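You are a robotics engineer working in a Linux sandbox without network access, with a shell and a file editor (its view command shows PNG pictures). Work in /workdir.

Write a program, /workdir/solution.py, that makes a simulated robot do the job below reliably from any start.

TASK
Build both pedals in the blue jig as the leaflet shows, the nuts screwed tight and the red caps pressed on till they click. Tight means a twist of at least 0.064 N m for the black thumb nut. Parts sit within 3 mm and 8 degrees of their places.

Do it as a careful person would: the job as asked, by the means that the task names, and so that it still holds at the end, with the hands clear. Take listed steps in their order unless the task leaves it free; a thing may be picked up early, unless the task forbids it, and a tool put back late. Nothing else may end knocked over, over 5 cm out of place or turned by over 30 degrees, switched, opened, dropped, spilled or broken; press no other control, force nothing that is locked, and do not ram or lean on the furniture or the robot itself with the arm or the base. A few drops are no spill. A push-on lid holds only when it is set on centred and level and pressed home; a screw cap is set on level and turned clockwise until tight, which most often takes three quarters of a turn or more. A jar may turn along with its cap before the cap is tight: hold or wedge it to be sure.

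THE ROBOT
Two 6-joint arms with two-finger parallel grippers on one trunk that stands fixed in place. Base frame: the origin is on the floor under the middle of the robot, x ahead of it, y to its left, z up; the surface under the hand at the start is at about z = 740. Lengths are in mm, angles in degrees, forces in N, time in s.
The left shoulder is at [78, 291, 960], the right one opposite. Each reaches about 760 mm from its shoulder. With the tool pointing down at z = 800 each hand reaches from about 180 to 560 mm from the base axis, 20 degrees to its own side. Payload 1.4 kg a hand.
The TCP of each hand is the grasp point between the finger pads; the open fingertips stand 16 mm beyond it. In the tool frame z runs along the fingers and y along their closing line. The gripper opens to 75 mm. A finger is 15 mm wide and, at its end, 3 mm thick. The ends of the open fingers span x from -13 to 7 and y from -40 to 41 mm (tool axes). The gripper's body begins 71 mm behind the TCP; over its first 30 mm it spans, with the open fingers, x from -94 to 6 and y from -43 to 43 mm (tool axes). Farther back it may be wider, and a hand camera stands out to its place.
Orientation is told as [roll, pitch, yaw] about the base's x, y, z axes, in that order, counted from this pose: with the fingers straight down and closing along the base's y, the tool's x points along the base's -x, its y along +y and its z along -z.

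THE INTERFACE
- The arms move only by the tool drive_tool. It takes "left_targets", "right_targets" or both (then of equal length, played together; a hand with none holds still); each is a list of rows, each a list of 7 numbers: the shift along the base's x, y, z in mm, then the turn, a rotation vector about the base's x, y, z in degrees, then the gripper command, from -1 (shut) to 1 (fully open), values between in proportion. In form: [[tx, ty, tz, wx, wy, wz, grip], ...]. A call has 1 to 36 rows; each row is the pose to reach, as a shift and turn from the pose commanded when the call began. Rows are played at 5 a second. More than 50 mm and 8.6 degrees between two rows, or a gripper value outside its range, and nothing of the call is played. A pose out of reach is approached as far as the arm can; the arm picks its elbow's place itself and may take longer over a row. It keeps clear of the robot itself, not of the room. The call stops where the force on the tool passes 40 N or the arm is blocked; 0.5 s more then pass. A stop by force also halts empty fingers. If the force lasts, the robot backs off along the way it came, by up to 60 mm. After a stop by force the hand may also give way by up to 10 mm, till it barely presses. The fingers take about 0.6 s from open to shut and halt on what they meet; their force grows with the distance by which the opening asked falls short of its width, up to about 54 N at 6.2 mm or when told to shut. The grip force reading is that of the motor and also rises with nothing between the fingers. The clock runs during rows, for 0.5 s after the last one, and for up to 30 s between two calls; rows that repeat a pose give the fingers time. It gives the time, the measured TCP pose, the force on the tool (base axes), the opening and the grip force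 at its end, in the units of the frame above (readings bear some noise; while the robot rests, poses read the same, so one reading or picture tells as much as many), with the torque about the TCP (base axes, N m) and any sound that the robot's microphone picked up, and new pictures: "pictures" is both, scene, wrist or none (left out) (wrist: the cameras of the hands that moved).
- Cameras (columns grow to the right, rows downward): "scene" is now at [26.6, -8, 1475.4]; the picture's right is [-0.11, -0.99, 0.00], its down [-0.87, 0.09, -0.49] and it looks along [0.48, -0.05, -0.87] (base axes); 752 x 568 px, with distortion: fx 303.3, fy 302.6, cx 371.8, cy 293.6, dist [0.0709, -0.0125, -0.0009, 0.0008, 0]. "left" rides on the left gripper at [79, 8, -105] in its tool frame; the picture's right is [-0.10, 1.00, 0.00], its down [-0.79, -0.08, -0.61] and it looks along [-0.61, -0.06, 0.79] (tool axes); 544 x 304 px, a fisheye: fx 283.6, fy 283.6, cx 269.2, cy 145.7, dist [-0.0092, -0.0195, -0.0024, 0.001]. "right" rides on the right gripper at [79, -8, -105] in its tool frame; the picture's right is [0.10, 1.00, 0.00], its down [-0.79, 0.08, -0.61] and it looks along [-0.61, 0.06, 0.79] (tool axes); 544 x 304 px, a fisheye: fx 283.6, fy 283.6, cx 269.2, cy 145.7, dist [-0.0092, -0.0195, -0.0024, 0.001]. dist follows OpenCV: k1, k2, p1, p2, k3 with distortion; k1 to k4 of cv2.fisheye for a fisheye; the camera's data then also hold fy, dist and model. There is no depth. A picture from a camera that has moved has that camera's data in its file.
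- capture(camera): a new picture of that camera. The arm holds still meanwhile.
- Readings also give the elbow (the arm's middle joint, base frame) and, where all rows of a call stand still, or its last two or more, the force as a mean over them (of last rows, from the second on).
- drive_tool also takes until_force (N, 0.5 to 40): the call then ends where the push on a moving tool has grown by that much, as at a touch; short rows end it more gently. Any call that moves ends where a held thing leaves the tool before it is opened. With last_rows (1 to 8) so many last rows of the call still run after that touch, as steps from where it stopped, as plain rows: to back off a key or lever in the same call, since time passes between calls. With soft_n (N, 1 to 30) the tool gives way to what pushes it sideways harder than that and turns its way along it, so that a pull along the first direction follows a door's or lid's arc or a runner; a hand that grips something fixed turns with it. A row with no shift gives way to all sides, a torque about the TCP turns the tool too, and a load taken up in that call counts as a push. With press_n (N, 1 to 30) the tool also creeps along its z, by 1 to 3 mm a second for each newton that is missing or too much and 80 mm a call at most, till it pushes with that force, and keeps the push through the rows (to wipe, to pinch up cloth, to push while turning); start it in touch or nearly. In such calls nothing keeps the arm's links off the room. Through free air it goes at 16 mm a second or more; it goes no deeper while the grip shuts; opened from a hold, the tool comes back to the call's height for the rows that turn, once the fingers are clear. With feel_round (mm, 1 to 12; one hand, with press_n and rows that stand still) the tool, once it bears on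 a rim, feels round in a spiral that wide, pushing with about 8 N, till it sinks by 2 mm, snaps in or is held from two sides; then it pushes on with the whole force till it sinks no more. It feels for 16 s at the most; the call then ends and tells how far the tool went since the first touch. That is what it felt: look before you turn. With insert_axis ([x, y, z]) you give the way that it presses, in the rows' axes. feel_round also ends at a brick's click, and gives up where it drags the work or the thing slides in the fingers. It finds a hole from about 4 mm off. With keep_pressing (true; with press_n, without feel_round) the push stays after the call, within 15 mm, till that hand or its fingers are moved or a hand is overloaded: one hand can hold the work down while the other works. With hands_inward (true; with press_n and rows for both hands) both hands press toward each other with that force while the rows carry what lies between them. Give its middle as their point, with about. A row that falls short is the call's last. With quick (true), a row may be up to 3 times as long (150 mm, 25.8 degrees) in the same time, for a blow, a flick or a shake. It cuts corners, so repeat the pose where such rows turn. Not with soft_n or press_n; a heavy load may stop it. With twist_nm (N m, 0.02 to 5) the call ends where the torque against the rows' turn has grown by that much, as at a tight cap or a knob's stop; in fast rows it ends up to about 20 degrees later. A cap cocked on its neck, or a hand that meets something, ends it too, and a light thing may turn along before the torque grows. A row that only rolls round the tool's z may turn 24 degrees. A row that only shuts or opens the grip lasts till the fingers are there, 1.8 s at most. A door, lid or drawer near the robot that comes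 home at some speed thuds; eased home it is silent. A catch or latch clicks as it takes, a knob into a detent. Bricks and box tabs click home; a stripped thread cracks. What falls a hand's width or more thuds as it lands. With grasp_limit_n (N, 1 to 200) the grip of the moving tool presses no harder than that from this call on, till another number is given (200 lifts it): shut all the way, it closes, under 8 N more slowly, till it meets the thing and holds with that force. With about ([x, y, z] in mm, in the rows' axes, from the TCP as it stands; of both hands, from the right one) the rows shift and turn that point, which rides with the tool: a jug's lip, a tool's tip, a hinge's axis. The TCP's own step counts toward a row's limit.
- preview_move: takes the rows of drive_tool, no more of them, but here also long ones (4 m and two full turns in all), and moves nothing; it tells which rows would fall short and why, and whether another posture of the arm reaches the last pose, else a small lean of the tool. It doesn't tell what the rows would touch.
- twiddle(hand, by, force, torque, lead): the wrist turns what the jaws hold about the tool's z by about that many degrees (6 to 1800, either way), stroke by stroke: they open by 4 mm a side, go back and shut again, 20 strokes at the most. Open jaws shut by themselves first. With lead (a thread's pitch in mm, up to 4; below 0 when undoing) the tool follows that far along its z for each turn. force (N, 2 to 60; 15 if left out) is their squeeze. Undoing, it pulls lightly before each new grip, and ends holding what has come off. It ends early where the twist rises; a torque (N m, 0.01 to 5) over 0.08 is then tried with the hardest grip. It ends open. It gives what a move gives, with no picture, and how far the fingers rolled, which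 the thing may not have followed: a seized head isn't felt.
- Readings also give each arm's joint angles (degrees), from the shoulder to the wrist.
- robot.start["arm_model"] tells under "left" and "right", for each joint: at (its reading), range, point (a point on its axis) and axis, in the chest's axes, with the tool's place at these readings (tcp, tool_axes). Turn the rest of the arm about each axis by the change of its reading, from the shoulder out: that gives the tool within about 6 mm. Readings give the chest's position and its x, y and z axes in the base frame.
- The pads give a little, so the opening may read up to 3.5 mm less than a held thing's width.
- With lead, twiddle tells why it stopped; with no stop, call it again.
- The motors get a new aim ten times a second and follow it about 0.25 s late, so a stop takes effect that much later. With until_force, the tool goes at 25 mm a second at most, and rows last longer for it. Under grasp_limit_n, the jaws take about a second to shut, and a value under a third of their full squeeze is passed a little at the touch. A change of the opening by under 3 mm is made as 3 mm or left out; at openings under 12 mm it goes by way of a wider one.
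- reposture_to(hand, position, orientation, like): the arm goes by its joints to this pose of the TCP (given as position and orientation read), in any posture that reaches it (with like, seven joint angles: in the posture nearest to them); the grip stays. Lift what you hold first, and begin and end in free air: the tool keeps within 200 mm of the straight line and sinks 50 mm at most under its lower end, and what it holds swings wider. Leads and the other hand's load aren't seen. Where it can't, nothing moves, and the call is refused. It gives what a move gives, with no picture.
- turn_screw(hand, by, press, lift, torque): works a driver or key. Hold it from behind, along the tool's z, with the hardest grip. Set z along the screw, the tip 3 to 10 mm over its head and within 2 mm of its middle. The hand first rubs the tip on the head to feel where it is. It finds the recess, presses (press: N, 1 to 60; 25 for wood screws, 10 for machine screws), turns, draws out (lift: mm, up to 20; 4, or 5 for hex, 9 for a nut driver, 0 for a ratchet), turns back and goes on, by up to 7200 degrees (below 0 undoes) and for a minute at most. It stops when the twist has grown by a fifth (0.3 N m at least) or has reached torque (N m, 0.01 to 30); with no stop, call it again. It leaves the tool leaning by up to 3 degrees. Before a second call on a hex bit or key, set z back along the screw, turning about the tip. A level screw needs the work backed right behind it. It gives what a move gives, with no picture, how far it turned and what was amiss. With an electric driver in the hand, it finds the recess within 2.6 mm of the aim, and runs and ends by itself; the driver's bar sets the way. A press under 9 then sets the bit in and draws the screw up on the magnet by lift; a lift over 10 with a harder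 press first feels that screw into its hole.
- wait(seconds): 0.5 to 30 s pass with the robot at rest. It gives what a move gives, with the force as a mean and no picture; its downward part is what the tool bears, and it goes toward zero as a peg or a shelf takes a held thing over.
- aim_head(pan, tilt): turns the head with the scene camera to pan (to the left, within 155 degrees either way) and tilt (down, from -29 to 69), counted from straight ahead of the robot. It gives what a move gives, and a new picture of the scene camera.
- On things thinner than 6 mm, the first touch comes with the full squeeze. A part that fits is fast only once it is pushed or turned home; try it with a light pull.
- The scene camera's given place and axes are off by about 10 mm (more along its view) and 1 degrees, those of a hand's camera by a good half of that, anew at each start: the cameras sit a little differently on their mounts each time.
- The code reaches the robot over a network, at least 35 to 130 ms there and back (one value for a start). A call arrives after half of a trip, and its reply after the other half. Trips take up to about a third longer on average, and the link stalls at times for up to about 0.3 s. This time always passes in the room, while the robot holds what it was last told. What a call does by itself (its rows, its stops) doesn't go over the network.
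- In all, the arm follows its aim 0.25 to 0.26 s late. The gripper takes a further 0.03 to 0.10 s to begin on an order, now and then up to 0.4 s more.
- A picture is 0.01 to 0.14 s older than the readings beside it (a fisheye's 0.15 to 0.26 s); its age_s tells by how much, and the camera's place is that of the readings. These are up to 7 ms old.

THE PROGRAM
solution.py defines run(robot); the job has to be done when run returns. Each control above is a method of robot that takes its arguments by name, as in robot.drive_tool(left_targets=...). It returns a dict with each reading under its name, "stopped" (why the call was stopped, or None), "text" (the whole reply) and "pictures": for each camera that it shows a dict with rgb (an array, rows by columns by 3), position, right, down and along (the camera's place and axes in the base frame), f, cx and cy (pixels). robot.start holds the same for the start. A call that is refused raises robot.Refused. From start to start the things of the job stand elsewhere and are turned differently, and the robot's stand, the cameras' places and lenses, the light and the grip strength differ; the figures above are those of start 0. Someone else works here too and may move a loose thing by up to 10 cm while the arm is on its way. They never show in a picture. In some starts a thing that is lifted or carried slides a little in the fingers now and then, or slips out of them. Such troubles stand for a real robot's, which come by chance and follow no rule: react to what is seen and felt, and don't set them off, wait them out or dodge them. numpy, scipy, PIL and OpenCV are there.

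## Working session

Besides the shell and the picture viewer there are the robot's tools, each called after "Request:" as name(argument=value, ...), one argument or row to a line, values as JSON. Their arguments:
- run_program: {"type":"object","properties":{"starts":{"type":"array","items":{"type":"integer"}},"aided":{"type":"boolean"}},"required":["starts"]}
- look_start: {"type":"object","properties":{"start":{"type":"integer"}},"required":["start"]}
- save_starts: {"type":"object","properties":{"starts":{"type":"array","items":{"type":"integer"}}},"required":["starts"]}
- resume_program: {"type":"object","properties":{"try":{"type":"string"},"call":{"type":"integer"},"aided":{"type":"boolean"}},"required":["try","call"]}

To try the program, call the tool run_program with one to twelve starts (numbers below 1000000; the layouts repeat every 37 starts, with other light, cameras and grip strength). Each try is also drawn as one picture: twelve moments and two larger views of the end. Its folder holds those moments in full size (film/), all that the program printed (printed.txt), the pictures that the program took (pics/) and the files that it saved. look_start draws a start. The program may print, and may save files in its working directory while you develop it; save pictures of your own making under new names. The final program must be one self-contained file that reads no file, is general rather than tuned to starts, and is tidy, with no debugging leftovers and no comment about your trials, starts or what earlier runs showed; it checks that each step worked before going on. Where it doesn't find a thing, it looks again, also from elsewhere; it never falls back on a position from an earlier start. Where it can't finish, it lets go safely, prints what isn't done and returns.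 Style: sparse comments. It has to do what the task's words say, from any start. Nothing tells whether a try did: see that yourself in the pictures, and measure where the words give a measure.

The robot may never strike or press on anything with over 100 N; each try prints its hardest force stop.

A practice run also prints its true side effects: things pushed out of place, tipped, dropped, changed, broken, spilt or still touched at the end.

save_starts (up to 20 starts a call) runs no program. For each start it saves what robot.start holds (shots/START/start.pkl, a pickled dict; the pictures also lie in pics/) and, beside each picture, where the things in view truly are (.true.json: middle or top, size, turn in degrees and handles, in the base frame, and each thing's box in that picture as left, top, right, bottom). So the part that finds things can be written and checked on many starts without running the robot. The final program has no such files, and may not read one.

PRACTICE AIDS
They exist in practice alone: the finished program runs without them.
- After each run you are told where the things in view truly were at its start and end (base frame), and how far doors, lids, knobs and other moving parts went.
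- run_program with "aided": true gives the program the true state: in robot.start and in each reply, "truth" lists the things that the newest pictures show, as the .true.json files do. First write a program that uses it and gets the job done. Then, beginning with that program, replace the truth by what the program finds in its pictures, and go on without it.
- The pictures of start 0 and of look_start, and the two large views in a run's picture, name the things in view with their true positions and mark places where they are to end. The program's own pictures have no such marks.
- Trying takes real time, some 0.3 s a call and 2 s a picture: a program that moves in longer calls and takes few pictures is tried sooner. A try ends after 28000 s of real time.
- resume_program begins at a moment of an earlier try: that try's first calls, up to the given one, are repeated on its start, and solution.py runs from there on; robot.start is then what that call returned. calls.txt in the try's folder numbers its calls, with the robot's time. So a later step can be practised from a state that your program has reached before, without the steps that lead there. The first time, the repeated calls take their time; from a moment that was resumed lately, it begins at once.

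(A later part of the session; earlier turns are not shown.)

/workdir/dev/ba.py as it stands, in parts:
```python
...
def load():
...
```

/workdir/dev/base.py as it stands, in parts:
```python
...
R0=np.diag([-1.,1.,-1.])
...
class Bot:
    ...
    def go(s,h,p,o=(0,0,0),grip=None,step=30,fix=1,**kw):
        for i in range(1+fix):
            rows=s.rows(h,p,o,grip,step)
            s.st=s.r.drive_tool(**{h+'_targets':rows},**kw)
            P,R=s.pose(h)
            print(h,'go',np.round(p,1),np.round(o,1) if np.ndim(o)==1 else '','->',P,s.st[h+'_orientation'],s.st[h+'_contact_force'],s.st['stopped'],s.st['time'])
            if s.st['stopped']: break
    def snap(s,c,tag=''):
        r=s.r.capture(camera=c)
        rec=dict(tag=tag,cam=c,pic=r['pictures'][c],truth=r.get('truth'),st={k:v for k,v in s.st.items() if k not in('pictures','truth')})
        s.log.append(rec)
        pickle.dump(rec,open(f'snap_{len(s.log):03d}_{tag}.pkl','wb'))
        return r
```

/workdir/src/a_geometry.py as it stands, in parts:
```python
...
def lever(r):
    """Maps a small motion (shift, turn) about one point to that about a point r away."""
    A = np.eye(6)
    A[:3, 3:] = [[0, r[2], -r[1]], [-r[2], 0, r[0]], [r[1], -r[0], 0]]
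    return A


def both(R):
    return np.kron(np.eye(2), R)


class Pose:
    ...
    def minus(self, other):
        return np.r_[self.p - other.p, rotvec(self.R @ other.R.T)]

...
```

View /workdir/start0/pics/000_scene.png

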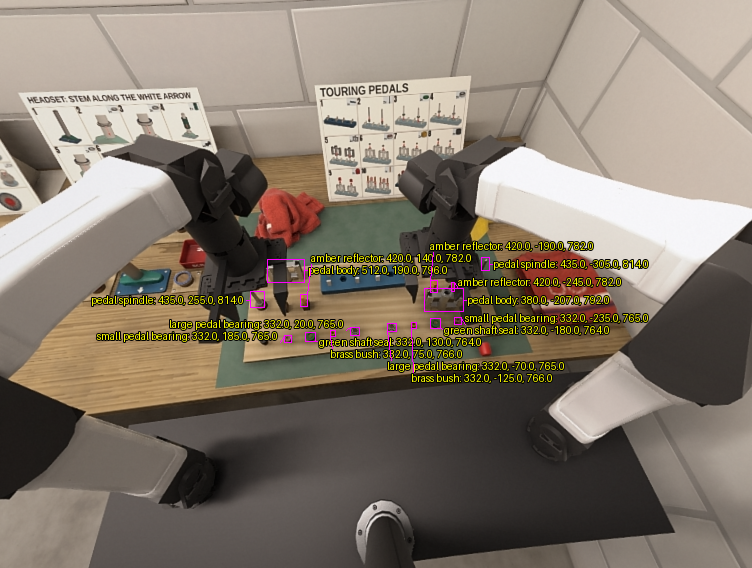

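```bash
cd /workdir && ls runs runs/004_start0 runs/006_start0 runs/005_start2 | head -150; cat sv.py v.py; python3 - <<'E'
import pickle
st=pickle.load(open('shots/0/start.pkl','rb'))
print(st.keys())
print(st['arm_model'])
print({k:(v if k!='rgb' else v.shape) for k,v in st['pictures']['scene'].items()})
E
```

```text
runs:
002_start1
004_start0
005_start10
005_start15
005_start16
005_start2
005_start26
005_start3
005_start7
005_start8
006_start0
006_start4

runs/004_start0:
calls.txt
film
film.png
pics
printed.txt
snap_001_clear.pkl
snap_002_jig930.pkl
snap_003_jig900.pkl
snap_004_jig840.pkl
snap_005_leaf1.pkl
snap_006_leaf2.pkl
snap_007_leaf3.pkl
snap_008_rings1.pkl
snap_009_rings2.pkl
snap_010_rings3.pkl
snap_011_spindle.pkl
snap_012_body.pkl
solution.py

runs/005_start2:
calls.txt
film
film.png
pics
printed.txt
snap_001_scene.pkl
snap_002_Lopen.pkl
snap_003_Ropen.pkl
snap_004_Lshut.pkl
snap_005_Rshut.pkl
solution.py

runs/006_start0:
calls.txt
film
film.png
pics
printed.txt
snap_001_fing.pkl
snap_002_fing.pkl
snap_003_fing.pkl
snap_004_fing.pkl
snap_005_rings.pkl
snap_006_rings.pkl
snap_007_rings.pkl
snap_008_rings.pkl
snap_009_rings.pkl
snap_010_rings.pkl
snap_011_rings.pkl
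snap_012_refl.pkl
snap_013_refl.pkl
snap_014_spin.pkl
snap_015_spin.pkl
snap_016_spin.pkl
snap_017_spin.pkl
snap_018_body.pkl
snap_019_body.pkl
snap_020_body.pkl
snap_021_body.pkl
snap_022_body.pkl
snap_023_body.pkl
snap_024_body.pkl
snap_025_jig.pkl
snap_026_jig.pkl
snap_027_jig.pkl
snap_028_jig.pkl
snap_029_jig.pkl
snap_030_jig.pkl
snap_031_other.pkl
snap_032_other.pkl
snap_033_other.pkl
snap_034_other.pkl
snap_035_other.pkl
snap_036_other.pkl
snap_037_other.pkl
snap_038_other.pkl
solution.py
import sys,pickle,glob,numpy as np,cv2
from PIL import Image
# sv.py run scale cols idx[:x0,y0,x1,y1 in upright picture] ...
run,sc,cols=sys.argv[1],float(sys.argv[2]),int(sys.argv[3])
ims=[]
for a in sys.argv[4:]:
    crop=None
    if ':' in a: a,c=a.split(':'); crop=tuple(map(int,c.split(',')))
    r=pickle.load(open(glob.glob(f'runs/{run}/snap_{int(a):03d}_*')[0],'rb'))
    im=Image.fromarray(r['pic']['rgb'])
    if r['cam']!='scene': im=im.rotate(180)
    if crop: im=im.crop(crop)
    im=np.array(im.resize((int(im.width*sc),int(im.height*sc)),Image.BICUBIC))
    cv2.putText(im,a+r['tag'],(3,16),0,.55,(0,255,255),2); ims.append(Image.fromarray(im))
w=max(i.width for i in ims);h=max(i.height for i in ims)
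M=Image.new('RGB',(w*cols,h*((len(ims)+cols-1)//cols)))
for k,i in enumerate(ims): M.paste(i,(k%cols*w,k//cols*h))
M.save('pics/a.png')
import sys
from PIL import Image
# usage: v.py out scale cols files...   (wrist pictures are turned upright)
out,sc,cols=sys.argv[1],float(sys.argv[2]),int(sys.argv[3])
ims=[]
for f in sys.argv[4:]:
    crop=None
    if ':' in f: f,c=f.split(':'); crop=tuple(map(int,c.split(',')))
    im=Image.open(f).convert('RGB')
    if crop: im=im.crop(crop)
    if 'scene' not in f and 'film' not in f: im=im.rotate(180)
    ims.append(im.resize((int(im.width*sc),int(im.height*sc)),Image.BICUBIC))
w=max(i.width for i in ims);h=max(i.height for i in ims)
M=Image.new('RGB',(w*cols,h*((len(ims)+cols-1)//cols)))
for k,i in enumerate(ims): M.paste(i,(k%cols*w,k//cols*h))
M.save(out)
dict_keys(['stopped', 'text', 'time', 'left_position', 'left_orientation', 'left_contact_force', 'left_moment', 'left_finger_gap', 'left_grip_force', 'left_joint angles', 'left_elbow', 'right_position', 'right_orientation', 'right_contact_force', 'right_moment', 'right_finger_gap', 'right_grip_force', 'right_joint angles', 'right_elbow', 'chest position', 'chest axes', 'head pan, tilt', 'pictures', 'arm_model'])
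{'left': {'at': [25.48, 6.29, 0.0, 92.73, 80.97, 89.67, 25.34], 'range': [[-148.0, 173.0], [-88.0, 118.0], [0.0, 0.0], [2.0, 175.0], [-88.0, 88.0], [2.0, 178.0], [-118.0, 118.0]], 'point': [[60.0, 300.0, -40.9], [78.0, 291.4, 0.0], [78.0, 291.4, 0.0], [104.2, 278.9, 262.4], [331.1, 170.8, 283.2], [366.8, 153.8, 209.3], [331.0, 170.6, 173.9]], 'axis': [[0.0, 0.0, -1.0], [0.4301, 0.9028, 0.0], [0.0, 0.0, 0.0], [0.4301, 0.9028, 0.0], [0.4301, 0.9028, 0.0], [0.9028, -0.4301, 0.0001], [0.0024, 0.0052, 1.0]], 'slides': [False, False, False, False, False, False, False], 'tcp': [286.7, 170.0, 43.1], 'tool_axes': [[-1.0, 0.0023, 0.0024], [0.0023, 1.0, -0.0052], [-0.0024, -0.0052, -1.0]]}, 'right': {'at': [28.64, 11.59, 0.0, 93.19, 75.5, 89.84, 28.45], 'range': [[-148.0, 173.0], [-88.0, 118.0], [0.0, 0.0], [2.0, 175.0], [-88.0, 88.0], [2.0, 178.0], [-118.0, 118.0]], 'point': [[60.0, -300.0, -40.9], [77.5, -290.4, 0.0], [77.5, -290.4, 0.0], [124.1, -265.0, 258.6], [345.4, -144.1, 254.2], [379.8, -125.4, 180.0], [344.9, -144.3, 144.9]], 'axis': [[0.0, 0.0, 1.0], [-0.4793, 0.8777, 0.0], [0.0, 0.0, 0.0], [-0.4793, 0.8777, 0.0], [-0.4793, 0.8777, 0.0], [-0.8777, -0.4793, 0.0047], [-0.0055, 0.0002, -1.0]], 'slides': [False, False, False, False, False, False, False], 'tcp': [300.2, -144.4, 14.1], 'tool_axes': [[-1.0, -0.0033, 0.0055], [-0.0033, 1.0, 0.0002], [-0.0055, 0.0002, -1.0]]}}
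{'position': array([  26.6,   -8. , 1475.4]), 'right': array([-0.1085, -0.9941,  0.    ]), 'down': array([-0.8681,  0.0948, -0.4873]), 'along': array([ 0.4845, -0.0529, -0.8732]), 'f': 303.3, 'cx': 371.8, 'cy': 293.6, 'fy': 302.6, 'dist': array([ 0.0709, -0.0125, -0.0009,  0.0008,  0.    ]), 'model': 'radial', 'age_s': 0.039, 'rgb': (568, 752, 3)}
```

```bash
cd /workdir && python3 sv.py 004_start0 2 2 5 6 7 4
```

```text
(no output)
```

View /workdir/pics/a.png

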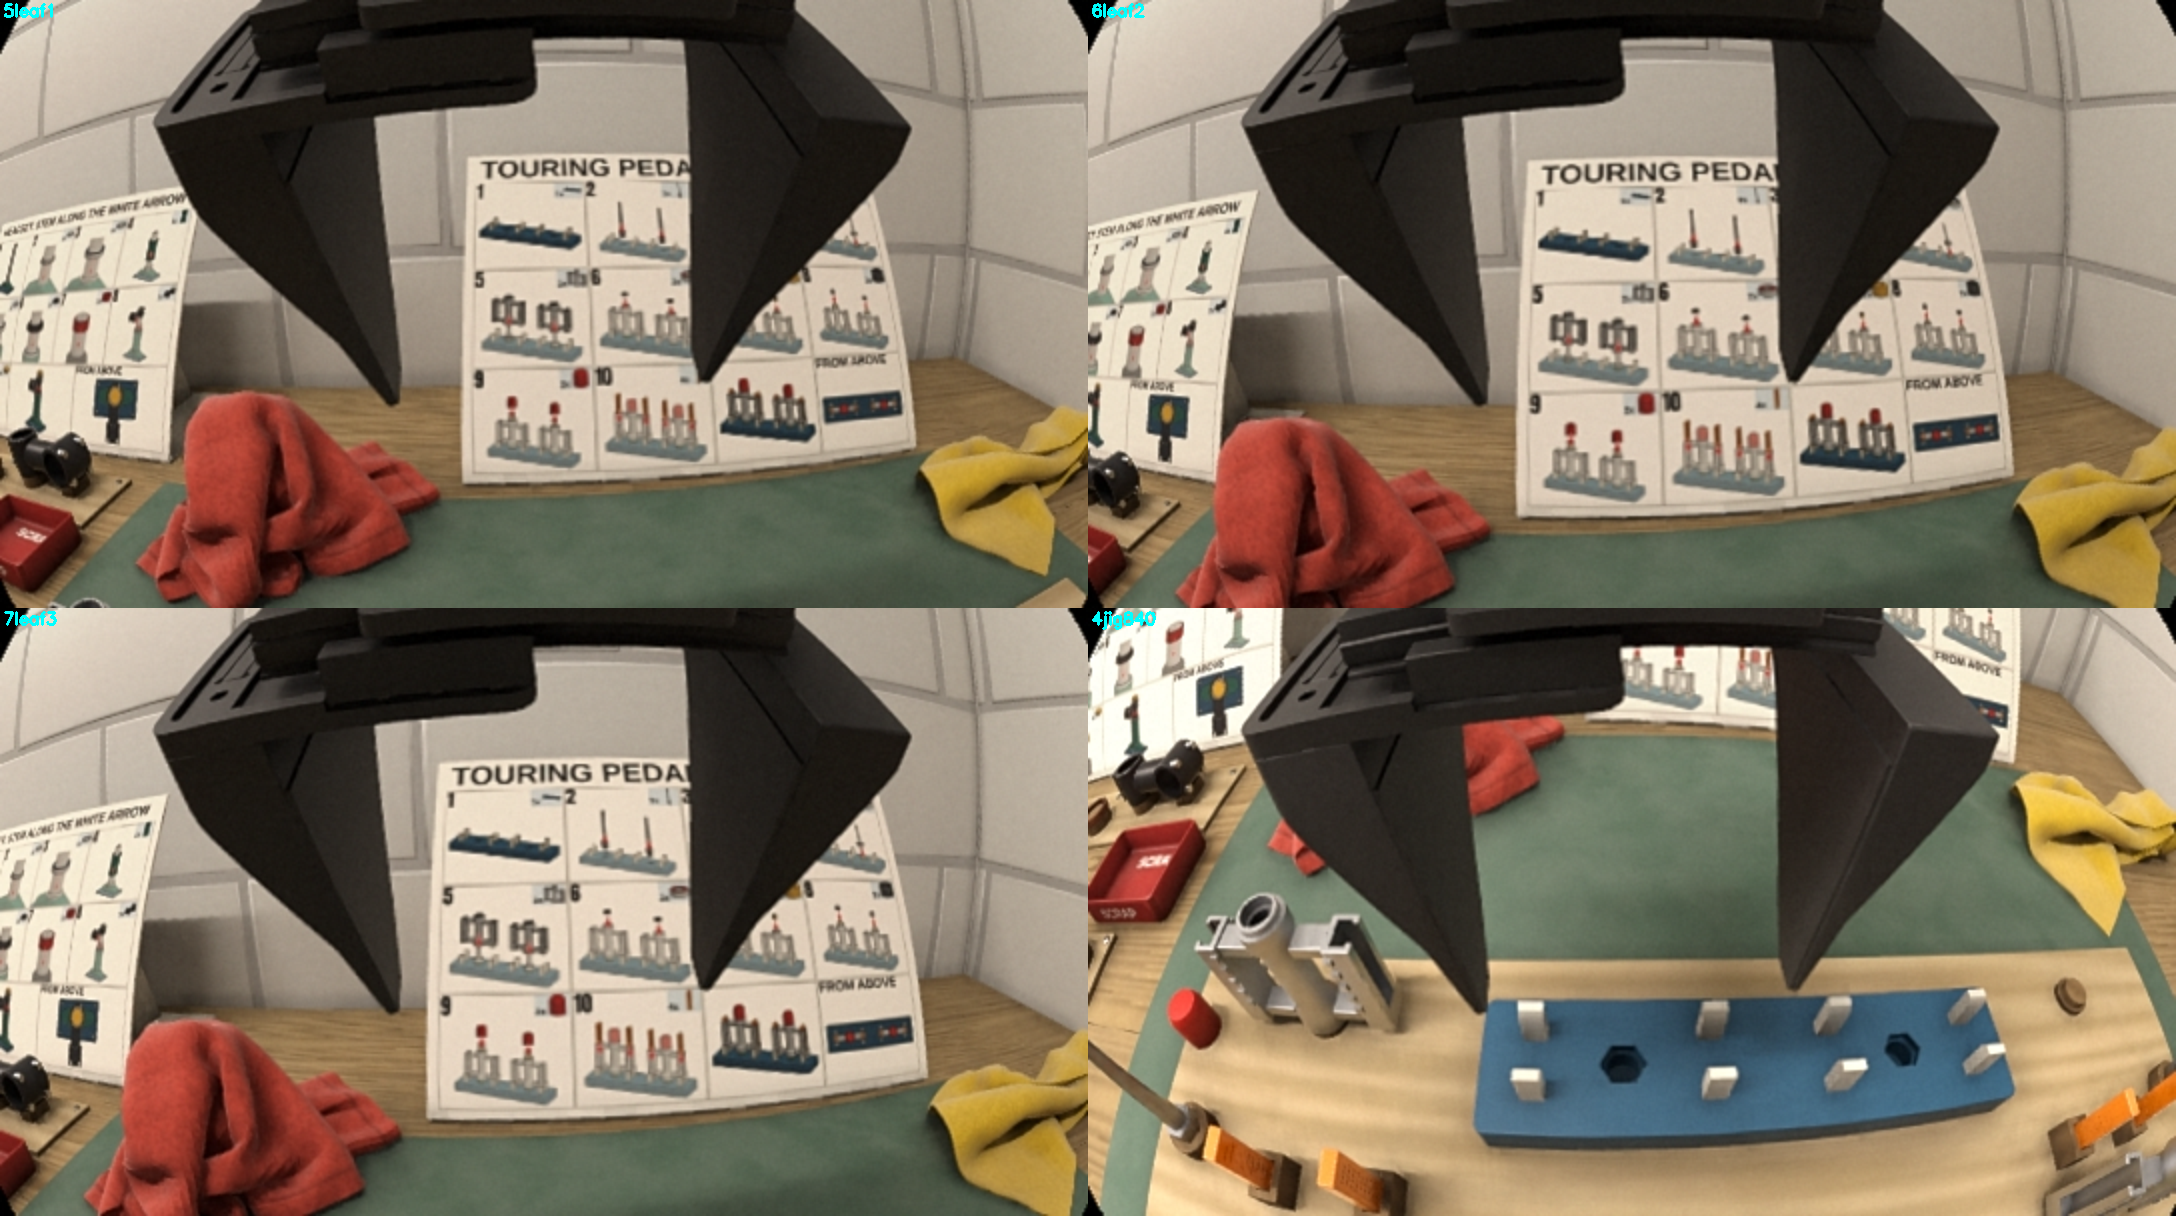

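```bash
cd /workdir && export OMP_NUM_THREADS=1 && cat > dev/errm.py <<'E'
exec(open('dev/ba.py').read().split("if __name__")[0])
sys.path.insert(0,'dev'); import geo
V=load(); P=pickle.load(open('dev/poses.pkl','rb'))
for s in (0,4):
    st=pickle.load(open(f'shots/{s}/start.pkl','rb'))
    A=geo.Arm(st['arm_model']['left'])
    rows=[];E=[];names=[]
    for v in V:
        if v.start!=s or v.h!='left' or v.name not in P: continue
        q=np.radians(np.array(v.st['left_joint angles'])[[0,1,3,4,5,6]])
        p,R,J,pts=A.fk(q,True)
        true=Pose(*P[v.name]); e=true.minus(v.read)
        fkerr=Pose(p-v.O,R).minus(v.read)
        # gravity torque approx
        m=[(pts[2]+pts[1])/2,(pts[3]+pts[2])/2,pts[3],pts[5],(pts[5]+p)/2]; w=[1.2,1.0,.4,.4,.6]; first=[2,3,3,5,6]
        tau=np.array([sum(wi*9.81*np.cross((mi-pts[k])/1000,-Z)@J[3:,k] for mi,wi,f in zip(m,w,first) if k<f) for k in range(6)])
        H=np.hstack([J,J*tau,lever(true.p),both(R)])
        rows.append(H);E.append(e);names.append(v.name)
        dq=np.linalg.solve(J,e)
        print(v.name,np.degrees(q).round(0),'e',e[:3].round(1),np.degrees(e[3:]).round(1),'dq',np.degrees(dq).round(1),'tau',tau.round(1),'fk',np.abs(fkerr[:3]).max().round(1))
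    H=np.vstack(rows);e=np.concatenate(E); W=np.tile(1/np.r_[[.5]*3,np.radians([.15]*3)],len(E))
    pr=np.r_[np.radians([1,1,1,2,2,2]),np.radians([.1,.1,.2,.5,.5,.5]),[1,1,1],np.radians([.3,.3,.3]),[1,1,1],np.radians([.3]*3)]
    x=np.linalg.solve((H.T*W**2)@H+np.diag(pr**-2),H.T@(W**2*e)); r=(e-H@x).reshape(-1,6)
    print(np.degrees(x[:6]),np.degrees(x[6:12]),x[12:15],np.degrees(x[15:18]),x[18:21],np.degrees(x[21:]))
    print('rms',r[:,:3].std(0),np.degrees(r[:,3:]).std(0))
    if s==4:
      for n,a in zip(names,r): print(n,a[:3].round(1),np.degrees(a[3:]).round(2))
E
python3 dev/errm.py | cut -c1-170 | tail -68
```

```text
6_start0_027_jig [ 39.  35. 106.   2. 115.  33.] e [ 1.7  8.3 -5.7] [-1.7  1.5  1.8] dq [-1.6  0.2  0.5  0.1 -1.7  1.7] tau [ 0.   8.9  4.4  0.7 -0.2 -0. ] fk 0.6
6_start0_028_jig [35. 66. 41. 66. 90. -7.] e [-0.5  8.  -2.7] [-0.6  1.9  3.4] dq [-1.4  0.3  0.1  0.9 -1.4  2.2] tau [ 0.  11.8  4.7  0.  -0.   0. ] fk 0.5
6_start0_029_jig [27. 58. 53. 69. 90. 86.] e [ 1.5  3.9 -1.8] [-0.4  1.9  3.4] dq [-0.9  1.3 -1.8  2.  -1.2  2.4] tau [ 0.  11.3  4.7 -0.   0.1 -0. ] fk 0.2
6_start0_030_jig [38. 52. 65. 39. 93.  8.] e [-1.   8.2 -5.5] [-1.   2.4  2.6] dq [-1.3  0.2  0.6  0.6 -1.5  2.1] tau [ 0.  11.2  5.1  0.5 -0.  -0. ] fk 0.4
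[-2.5  -2.52  1.16  1.14 -2.2   2.67] [ 0.    0.16 -0.02  0.75  0.02  0.05] [ 3.83 -0.08 -4.59] [ 0.38 -0.44 -1.68] [ 1.01 -0.21  1.12] [-0.29 -0.41 -0.05]
rms [1.21 1.27 1.12] [0.24 0.55 0.25]
6_start4_001_fing [31. 34. 79. 67. 90. 31.] e [ 0.9  4.9 -0.4] [2.5 0.  1.3] dq [ 0.1  0.8 -1.1  1.7  2.1  1.4] tau [ 0.   8.9  4.5 -0.1  0.1 -0. ] fk 0.2
6_start4_002_fing [31. 34. 79. 67. 90. 31.] e [-1.9  4.  -0.2] [ 2.6 -1.1  1.2] dq [ 0.7 -0.6  0.8  0.2  2.8  1.9] tau [ 0.   8.8  4.5 -0.1  0.1 -0. ] fk 0.3
6_start4_003_fing [31. 34. 79. 67. 90. 31.] e [-1.9  4.6 -0.1] [ 2.6 -1.1  1.3] dq [ 0.6 -0.7  1.   0.1  2.8  1.9] tau [ 0.   8.8  4.5 -0.1  0.1  0. ] fk 0.5
6_start4_004_fing [31. 34. 79. 67. 90. 31.] e [-0.1  3.4 -0.6] [ 2.5 -0.   1. ] dq [ 0.4  0.8 -1.1  1.6  2.2  1.4] tau [ 0.   8.9  4.5 -0.1  0.1 -0. ] fk 0.1
6_start4_005_rings [ 28.  34. 103.  43.  90.  28.] e [-0.   3.6 -0.1] [2.5 0.1 1.1] dq [ 0.4  0.6 -1.   1.7  2.2  1.4] tau [ 0.   8.2  3.8 -0.1  0.1  0. ] fk 0.3
6_start4_006_rings [25. 47. 86. 59. 84. 24.] e [1.3 2.9 0.6] [ 2.9 -0.   0.5] dq [ 0.4  0.7 -1.5  1.8  2.3  1.5] tau [ 0.   9.3  3.6 -0.4  0.1 -0. ] fk 0.4
6_start4_007_rings [ 39.  14. 141.  -4. 111.  34.] e [ 1.5  6.6 -1.9] [ 1.3 -0.   1.7] dq [-0.4  0.6 -0.3  0.9  1.6  0.8] tau [ 0.   5.4  3.5  0.6 -0.2  0. ] fk 0.5
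6_start4_008_rings [11. 42. 97. 56. 87. 11.] e [1.2 2.3 1.7] [2.6 0.5 0.7] dq [ 0.4  0.7 -1.5  1.7  2.1  1.7] tau [ 0.   8.5  3.4 -0.5  0.1 -0. ] fk 0.1
6_start4_009_rings [ 4. 46. 92. 61. 81.  3.] e [-1.1 -2.8  2. ] [1.7 1.1 0.5] dq [ 0.9  0.5 -1.1  1.5  1.1  1.9] tau [ 0.   8.8  3.3 -0.6  0.1 -0. ] fk 0.3
6_start4_010_rings [  9.   5. 162. -27. 102.   8.] e [-2.9  1.8 -3. ] [0.2 0.9 2.6] dq [ 0.6  0.7 -0.4  1.2  2.1  2.5] tau [ 0.   3.6  2.9  0.8 -0.1  0. ] fk 0.5
6_start4_011_rings [ 24.  13. 136.  13.  86. -15.] e [-1.8  6.3 -1.7] [2.  0.8 2.3] dq [ 0.   0.5 -0.5  1.4  2.2  1.7] tau [0.  5.4 3.7 0.3 0.  0. ] fk 0.3
6_start4_012_refl [ 15.  10. 112.  39.  95.  15.] e [-3.4  2.7 -1.5] [1.5 1.  2.2] dq [ 0.4  0.5 -0.5  1.5  1.9  2.1] tau [ 0.   6.1  4.8  0.3 -0.   0. ] fk 0.3
6_start4_013_refl [ 17.   9. 134.   8.  98.  15.] e [-2.8  3.7 -2.2] [1.  0.8 2.5] dq [ 0.2  0.4 -0.3  1.2  2.   2.1] tau [ 0.   5.4  4.2  0.6 -0.1 -0. ] fk 0.2
6_start4_014_spin [  1.  -3. 129.  24.  91.   1.] e [-4.9  0.4 -3.2] [0.5 1.5 2.4] dq [ 0.6  0.4 -0.1  1.3  1.9  2.3] tau [ 0.   4.5  5.   0.6 -0.   0. ] fk 0.2
6_start4_015_spin [ -1.  -6. 143.  -2.  89.  -1.] e [-4.4 -0.1 -4.9] [-0.3  1.6  2.4] dq [ 0.7  0.5 -0.1  1.3  2.   2.4] tau [0.  4.1 4.8 0.9 0.  0. ] fk 0.5
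6_start4_016_spin [ -1.  12. 152. -28.  89.  -1.] e [-3.5 -0.8 -4.5] [-0.3  1.6  2.4] dq [ 0.8  0.5 -0.4  1.4  2.1  2.4] tau [0.  4.9 3.3 0.9 0.  0. ] fk 0.2
6_start4_017_spin [-1. 38. 71. 70. 90. -1.] e [-3.3  1.2  0.7] [1.6 1.5 1.9] dq [ 0.3  0.8 -1.2  1.9  1.7  2.2] tau [ 0.   9.4  4.6 -0.1 -0.   0. ] fk 0.5
6_start4_018_body [ 9. 46. 59. 75. 90.  9.] e [-2.2  1.4  0.1] [2.  1.1 1.6] dq [ 0.4  1.  -1.7  2.1  1.8  2. ] tau [ 0.  10.1  4.6 -0.1  0.  -0. ] fk 0.3
6_start4_019_body [  9.  25. 105.  22.  95.   8.] e [-4.2  1.  -3.1] [0.8 1.6 2.3] dq [ 0.4  0.6 -0.7  1.9  1.8  2.1] tau [ 0.   8.1  4.8  0.6 -0.   0. ] fk 0.6
6_start4_020_body [ 10.  16. 133. -18.  98.   6.] e [-3.5  2.2 -5.3] [-0.   1.5  2.8] dq [ 0.4  0.5 -0.5  1.8  2.3  2.3] tau [ 0.   6.5  4.4  1.  -0.1  0. ] fk 0.4
6_start4_021_body [ 7. 68. 24. 84. 90.  7.] e [-5.1  0.7  0.3] [1.8 1.  1.7] dq [ 0.4 -0.1  0.3  1.1  1.8  2. ] tau [ 0.  11.8  4.6 -0.   0.  -0. ] fk 0.4
6_start4_022_body [ 2. 56. 49. 77. 88. 61.] e [-1.7 -0.8 -2.2] [1.9 1.4 1.6] dq [ 0.6  1.1 -1.8  2.   1.8  2.3] tau [ 0.  11.   4.6 -0.1  0.1  0. ] fk 0.2
6_start4_023_body [-7. 47. 71. 65. 70. 83.] e [-1.7 -1.7 -4.3] [1.7 2.2 1.5] dq [ 0.8  0.6 -0.8  1.3  1.8  2.5] tau [ 0.  10.2  4.5 -0.1  0.4  0. ] fk 0.5
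6_start4_024_body [ 12.  47.  64.  64.  81. -57.] e [-3.6  5.4 -0.6] [2.4 1.5 2. ] dq [ 0.1  1.1 -1.8  2.3  2.2  2. ] tau [ 0.  10.4  4.7  0.1  0.  -0. ] fk 0.3
6_start4_025_jig [28. 39. 76. 46. 99. 26.] e [-1.6  4.9 -2.1] [1.7 0.6 2.2] dq [ 0.1  0.7 -0.8  1.7  1.9  1.8] tau [ 0.   9.9  4.9  0.3 -0.1  0. ] fk 0.2
6_start4_026_jig [26. 52. 65. 54. 95. 26.] e [-2.6  2.8 -1.4] [2.1 0.5 1.8] dq [ 0.4  0.7 -1.   1.8  2.   1.9] tau [ 0.  10.8  4.7  0.1 -0.   0. ] fk 0.3
6_start4_027_jig [ 33.  31. 116.  -1. 110.  27.] e [-0.9  5.7 -3.4] [1.1 0.4 2.4] dq [ 0.   0.6 -0.5  1.4  1.9  1.7] tau [ 0.   8.1  4.2  0.7 -0.2 -0. ] fk 0.3
6_start4_028_jig [ 29.  55.  59.  56.  88. -10.] e [-2.5  4.8 -0.9] [2.5 0.6 1.9] dq [ 0.3  0.9 -1.4  2.2  2.2  1.8] tau [ 0.  11.1  4.8  0.1  0.   0. ] fk 0.3
6_start4_029_jig [21. 52. 64. 64. 90. 81.] e [-0.8  2.1 -2.9] [2.4 0.5 1.5] dq [ 0.5  1.  -1.4  1.8  2.   2. ] tau [ 0.  10.7  4.6 -0.   0.1  0. ] fk 0.2
6_start4_030_jig [33. 45. 78. 33. 91.  3.] e [-1.6  7.  -3.5] [2.  0.8 2.5] dq [-0.   0.6 -0.7  1.8  2.1  1.7] tau [ 0.  10.4  4.9  0.5 -0.  -0. ] fk 0.4
[ 0.04 -1.24  0.16  1.56  2.26  1.91] [ 0.    0.09  0.05  0.75 -0.58  0.08] [ 4.6  -4.24 -1.11] [-0.06 -0.06 -0.36] [ 1.23 -0.24  0.61] [ 0.22 -0.09 -0.03]
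rms [0.8  1.04 0.47] [0.24 0.29 0.26]
6_start4_001_fing [ 1.4  0.8 -0.2] [ 0.14  0.09 -0.27]
6_start4_002_fing [-1.4 -0.1  0. ] [ 0.24 -1.02 -0.31]
6_start4_003_fing [-1.4  0.5  0.1] [ 0.23 -1.03 -0.22]
6_start4_004_fing [ 0.5 -0.7 -0.4] [ 0.18  0.05 -0.49]
6_start4_005_rings [ 0.2 -0.  -0.3] [ 0.22  0.13 -0.48]
6_start4_006_rings [ 1.1  0.2 -0.2] [ 0.23 -0.03 -0.52]
6_start4_007_rings [ 0.4  1.  -0.7] [ 0.07  0.22 -0.44]
6_start4_008_rings [ 1.7  0.4 -0. ] [ 0.03  0.07 -0.29]
6_start4_009_rings [-0.2 -4.   0.2] [-0.79  0.19 -0.25]
6_start4_010_rings [-0.6 -0.7  0.5] [-0.33 -0.03  0.23]
6_start4_011_rings [ 0.1  1.2 -0.6] [0.27 0.02 0.24]
6_start4_012_refl [ 0.1 -0.6 -0.2] [-0.09  0.26  0.16]
6_start4_013_refl [0.1 0.2 0.2] [-0.17 -0.04  0.21]
6_start4_014_spin [ 0.1 -0.8  0.1] [-0.23  0.09  0.08]
6_start4_015_spin [ 0.1 -0.8  0.7] [-0.26 -0.04  0.01]
6_start4_016_spin [-0.2 -1.4  0.7] [-0.23 -0.11 -0.03]
6_start4_017_spin [0.3 0.7 0.2] [-0.3   0.19  0.35]
6_start4_018_body [ 0.6 -0.1  0. ] [-0.19  0.15  0.08]
6_start4_019_body [ 0.3 -0.8 -0. ] [-0.27  0.15  0.01]
6_start4_020_body [-0.1  0.2  0.6] [-0.15 -0.09  0.38]
6_start4_021_body [-2.2 -0.1  1.3] [-0.2  -0.28  0.05]
6_start4_022_body [-0.2 -0.5 -0.1] [-0.27  0.08  0.08]
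6_start4_023_body [-0.8  0.2 -0.9] [-0.18  0.06  0.09]
6_start4_024_body [ 0.4  1.4 -0. ] [ 0.15 -0.07  0.35]
6_start4_025_jig [ 0.7  0.9 -0.1] [-0.15  0.09  0.1 ]
6_start4_026_jig [-0.6 -0.5 -0. ] [-0.03  0.03 -0.07]
6_start4_027_jig [ 0.4  0.7 -0.7] [-0.14  0.    0.08]
6_start4_028_jig [-0.1  0.   0.3] [ 0.21 -0.16  0.03]
6_start4_029_jig [-0.5 -0.1 -0.6] [-0.14  0.09 -0.03]
6_start4_030_jig [ 0.9  1.8 -0.3] [ 0.13 -0.16  0.26]
```

```bash
cd /workdir && python3 - <<'E'
s=open('dev/base.py').read()
s+='''
def run(robot):
    b=Bot(robot); L=[]
    lb=[t['centre'] for t in robot.start['truth'] if t['name']=='large pedal bearing']
    O=np.r_[np.mean(lb,0)[:2],0]
    b.go('right',[260,-480,1000],fix=0)
    def hp(psi,th):
        return Rot.from_euler('z',psi,degrees=True).as_matrix()@Rot.from_euler('y',-th,degrees=True).as_matrix()@R0
    def mv(d,n=1,hold=0,pic=False,grip=1,**kw):
        d=np.r_[d,0,0,0][:6]
        rows=[[*map(float,d*k/n),grip] for k in range(1,n+1)]+[[*map(float,d),grip]]*hold
        b.st=robot.drive_tool(left_targets=rows,**kw)
        L.append(dict(d=d,n=n,hold=hold,st={k:v for k,v in b.st.items() if k not in('pictures','truth')},snap=len(b.log)+1 if pic else None))
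        if pic: b.snap('left','mv')
        pickle.dump(L,open('log.pkl','wb'))
    b.go('left',O+[140,50,860],hp(-15,25),fix=0)
    mv([0,0,0],pic=True); print(b.st['text'])
    for a in np.eye(3):
        for k,s in enumerate([1,1,1,1,1,1,-1,-1,-1,-1,-1,-1,-1,-1,.5,.5,.5,.5,4,-4,10,-10,.3,.3,.3,.3]): mv(a*s,pic=k in(1,3,5,7,9,13,17,18,19,20,21))
    mv([0,0,0],hold=8,pic=True)
    for k in range(3):
        mv([0,0,-20],4,pic=True); mv([0,0,20],4,pic=True)
    b.go('left',O+[50,20,800],hp(-20,0),fix=1,grip=-.5)
    mv([0,0,0],pic=True,grip=-.5)
    mv([0,0,-20],4,pic=True,grip=-.5)
    mv([0,0,-25],25,pic=True,grip=-.5,until_force=4); print(b.st['text'])
    mv([0,0,-2],2,pic=True,grip=-.5); print(b.st['text'])
    mv([0,0,-2],2,pic=True,grip=-.5); print(b.st['text'])
    mv([0,0,30],3,pic=True,grip=-.5)
'''
open('solution.py','w').write(s)
E
```

```text
(no output)
```

Request:
run_program(
  starts=[0],
  aided=true,
)

```text
start 0: the program ran to its end; ended at 87 s after 143 calls; force stops 0; side effects: none; picture: runs/007_start0/film.png
truly, at the start (base frame, mm): pedal spindle middle [435.0, 255.0, 814.0], turned -90.0 degrees; green shaft seal middle [332.0, 130.0, 764.0], turned -90.0 degrees; large pedal bearing middle [332.0, 20.0, 765.0], turned -90.0 degrees; pedal body middle [512.0, 190.0, 796.0], turned -90.0 degrees; small pedal bearing middle [332.0, 185.0, 765.0], turned -90.0 degrees; brass bush middle [332.0, 75.0, 766.0], turned -90.0 degrees; amber reflector middle [420.0, 140.0, 782.0], turned -90.0 degrees; amber reflector middle [420.0, 195.0, 782.0], turned -90.0 degrees; pedal spindle middle [435.0, -305.0, 814.0], turned -90.0 degrees; green shaft seal middle [332.0, -180.0, 764.0], turned -90.0 degrees; large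 pedal bearing middle [332.0, -70.0, 765.0], turned -90.0 degrees; pedal body middle [380.0, -207.0, 792.0], turned -99.0 degrees; small pedal bearing middle [332.0, -235.0, 765.0], turned -90.0 degrees; brass bush middle [332.0, -125.0, 766.0], turned -90.0 degrees; amber reflector middle [420.0, -190.0, 782.0], turned -90.0 degrees; amber reflector middle [420.0, -245.0, 782.0], turned -90.0 degrees
truly, at the end (base frame, mm): pedal spindle middle [435.0, 255.0, 814.0], turned -90.0 degrees; green shaft seal middle [332.0, 130.0, 764.0], turned -90.0 degrees; large pedal bearing middle [332.0, 20.0, 765.0], turned -90.0 degrees; pedal body middle [512.0, 190.0, 796.0], turned -90.0 degrees; small pedal bearing middle [332.0, 185.0, 765.0], turned -90.0 degrees; brass bush middle [332.0, 75.0, 766.0], turned -90.0 degrees; amber reflector middle [420.0, 140.0, 782.0], turned -90.0 degrees; amber reflector middle [420.0, 195.0, 782.0], turned -90.0 degrees; pedal spindle middle [435.0, -305.0, 814.0], turned -90.0 degrees; green shaft seal middle [332.0, -180.0, 764.0], turned -90.0 degrees; large pedal bearing middle [332.0, -70.0, 765.0], turned -90.0 degrees; pedal body middle [380.0, -207.0, 792.0], turned -99.0 degrees; small pedal bearing middle [332.0, -235.0, 765.0], turned -90.0 degrees; brass bush middle [332.0, -125.0, 766.0], turned -90.0 degrees; amber reflector middle [420.0, -190.0, 782.0], turned -90.0 degrees; amber reflector middle [420.0, -245.0, 782.0], turned -90.0 degrees
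one 80.1
time: 83.5
left_position: [383.0, -5.5, 779.6]
left_orientation: [0.1, -0.1, -19.9]
left_contact_force: [-4.9, 5.7, 0.8]
left_moment: [0.02, -0.04, -0.03]
left_finger_gap: 18.7
left_grip_force: 0.1
left_joint angles: [41.4, 58.5, 0.0, 63.2, 58.2, 90.1, 21.5]
left_elbow: [243.8, 138.1, 1098.1]
right_position: [259.0, -479.5, 999.3]
right_orientation: [-0.4, 0.0, -0.2]
right_contact_force: [-0.9, 0.7, -0.3]
right_moment: [0.0, 0.03, -0.01]
right_finger_gap: 74.9
right_grip_force: 0.0
right_joint angles: [-36.3, 6.5, 0.0, 93.4, 79.9, 90.3, -36.1]
right_elbow: [100.1, -328.9, 1221.9]
left joints allow a turn about the tool's z of: [140.0, -90.0]
chest position: [-0.1, -0.1, 960.0]
chest axes: [[1.0, 0.0, 0.0], [0.0, 1.0, 0.0], [0.0, 0.0, 1.0]]
head pan, tilt: [-6.3, 60.8]
stopped in row 3 (left hand): the force on the tool changed by as much as was asked; the commanded pose now lies on the row's line, as far along as the tool got
time: 84.5
left_position: [382.5, -6.2, 778.7]
left_orientation: [0.1, -0.1, -20.0]
left_contact_force: [0.4, 0.6, 0.2]
left_moment: [0.01, 0.01, 0.01]
left_finger_gap: 18.7
left_grip_force: 0.0
left_joint angles: [41.5, 58.6, 0.0, 63.3, 58.0, 90.1, 21.5]
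left_elbow: [243.8, 138.1, 1098.1]
right_position: [259.0, -479.5, 999.3]
right_orientation: [-0.4, 0.0, -0.2]
right_contact_force: [0.2, 0.1, -0.3]
right_moment: [0.01, -0.02, 0.01]
right_finger_gap: 74.9
right_grip_force: 0.0
right_joint angles: [-36.3, 6.5, 0.0, 93.4, 79.9, 90.3, -36.1]
right_elbow: [100.1, -328.9, 1221.9]
left joints allow a turn about the tool's z of: [140.0, -90.0]
chest position: [-0.1, -0.1, 960.0]
chest axes: [[1.0, 0.0, 0.0], [0.0, 1.0, 0.0], [0.0, 0.0, 1.0]]
head pan, tilt: [-6.3, 60.8]
time: 85.5
left_position: [382.4, -5.9, 776.9]
left_orientation: [0.1, -0.1, -20.0]
left_contact_force: [0.3, 0.2, 1.3]
left_moment: [0.04, 0.0, 0.01]
left_finger_gap: 18.7
left_grip_force: 0.1
left_joint angles: [41.5, 58.7, 0.0, 63.5, 57.7, 90.1, 21.5]
left_elbow: [243.8, 137.0, 1096.9]
right_position: [259.0, -479.5, 999.3]
right_orientation: [-0.4, 0.0, -0.2]
right_contact_force: [-0.3, 0.9, 0.5]
right_moment: [0.0, -0.02, -0.02]
right_finger_gap: 74.9
right_grip_force: 0.1
right_joint angles: [-36.3, 6.5, 0.0, 93.4, 79.9, 90.3, -36.1]
right_elbow: [100.1, -328.9, 1221.9]
left joints allow a turn about the tool's z of: [140.0, -90.0]
chest position: [-0.1, -0.1, 960.0]
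chest axes: [[1.0, 0.0, 0.0], [0.0, 1.0, 0.0], [0.0, 0.0, 1.0]]
head pan, tilt: [-6.3, 60.8]
```

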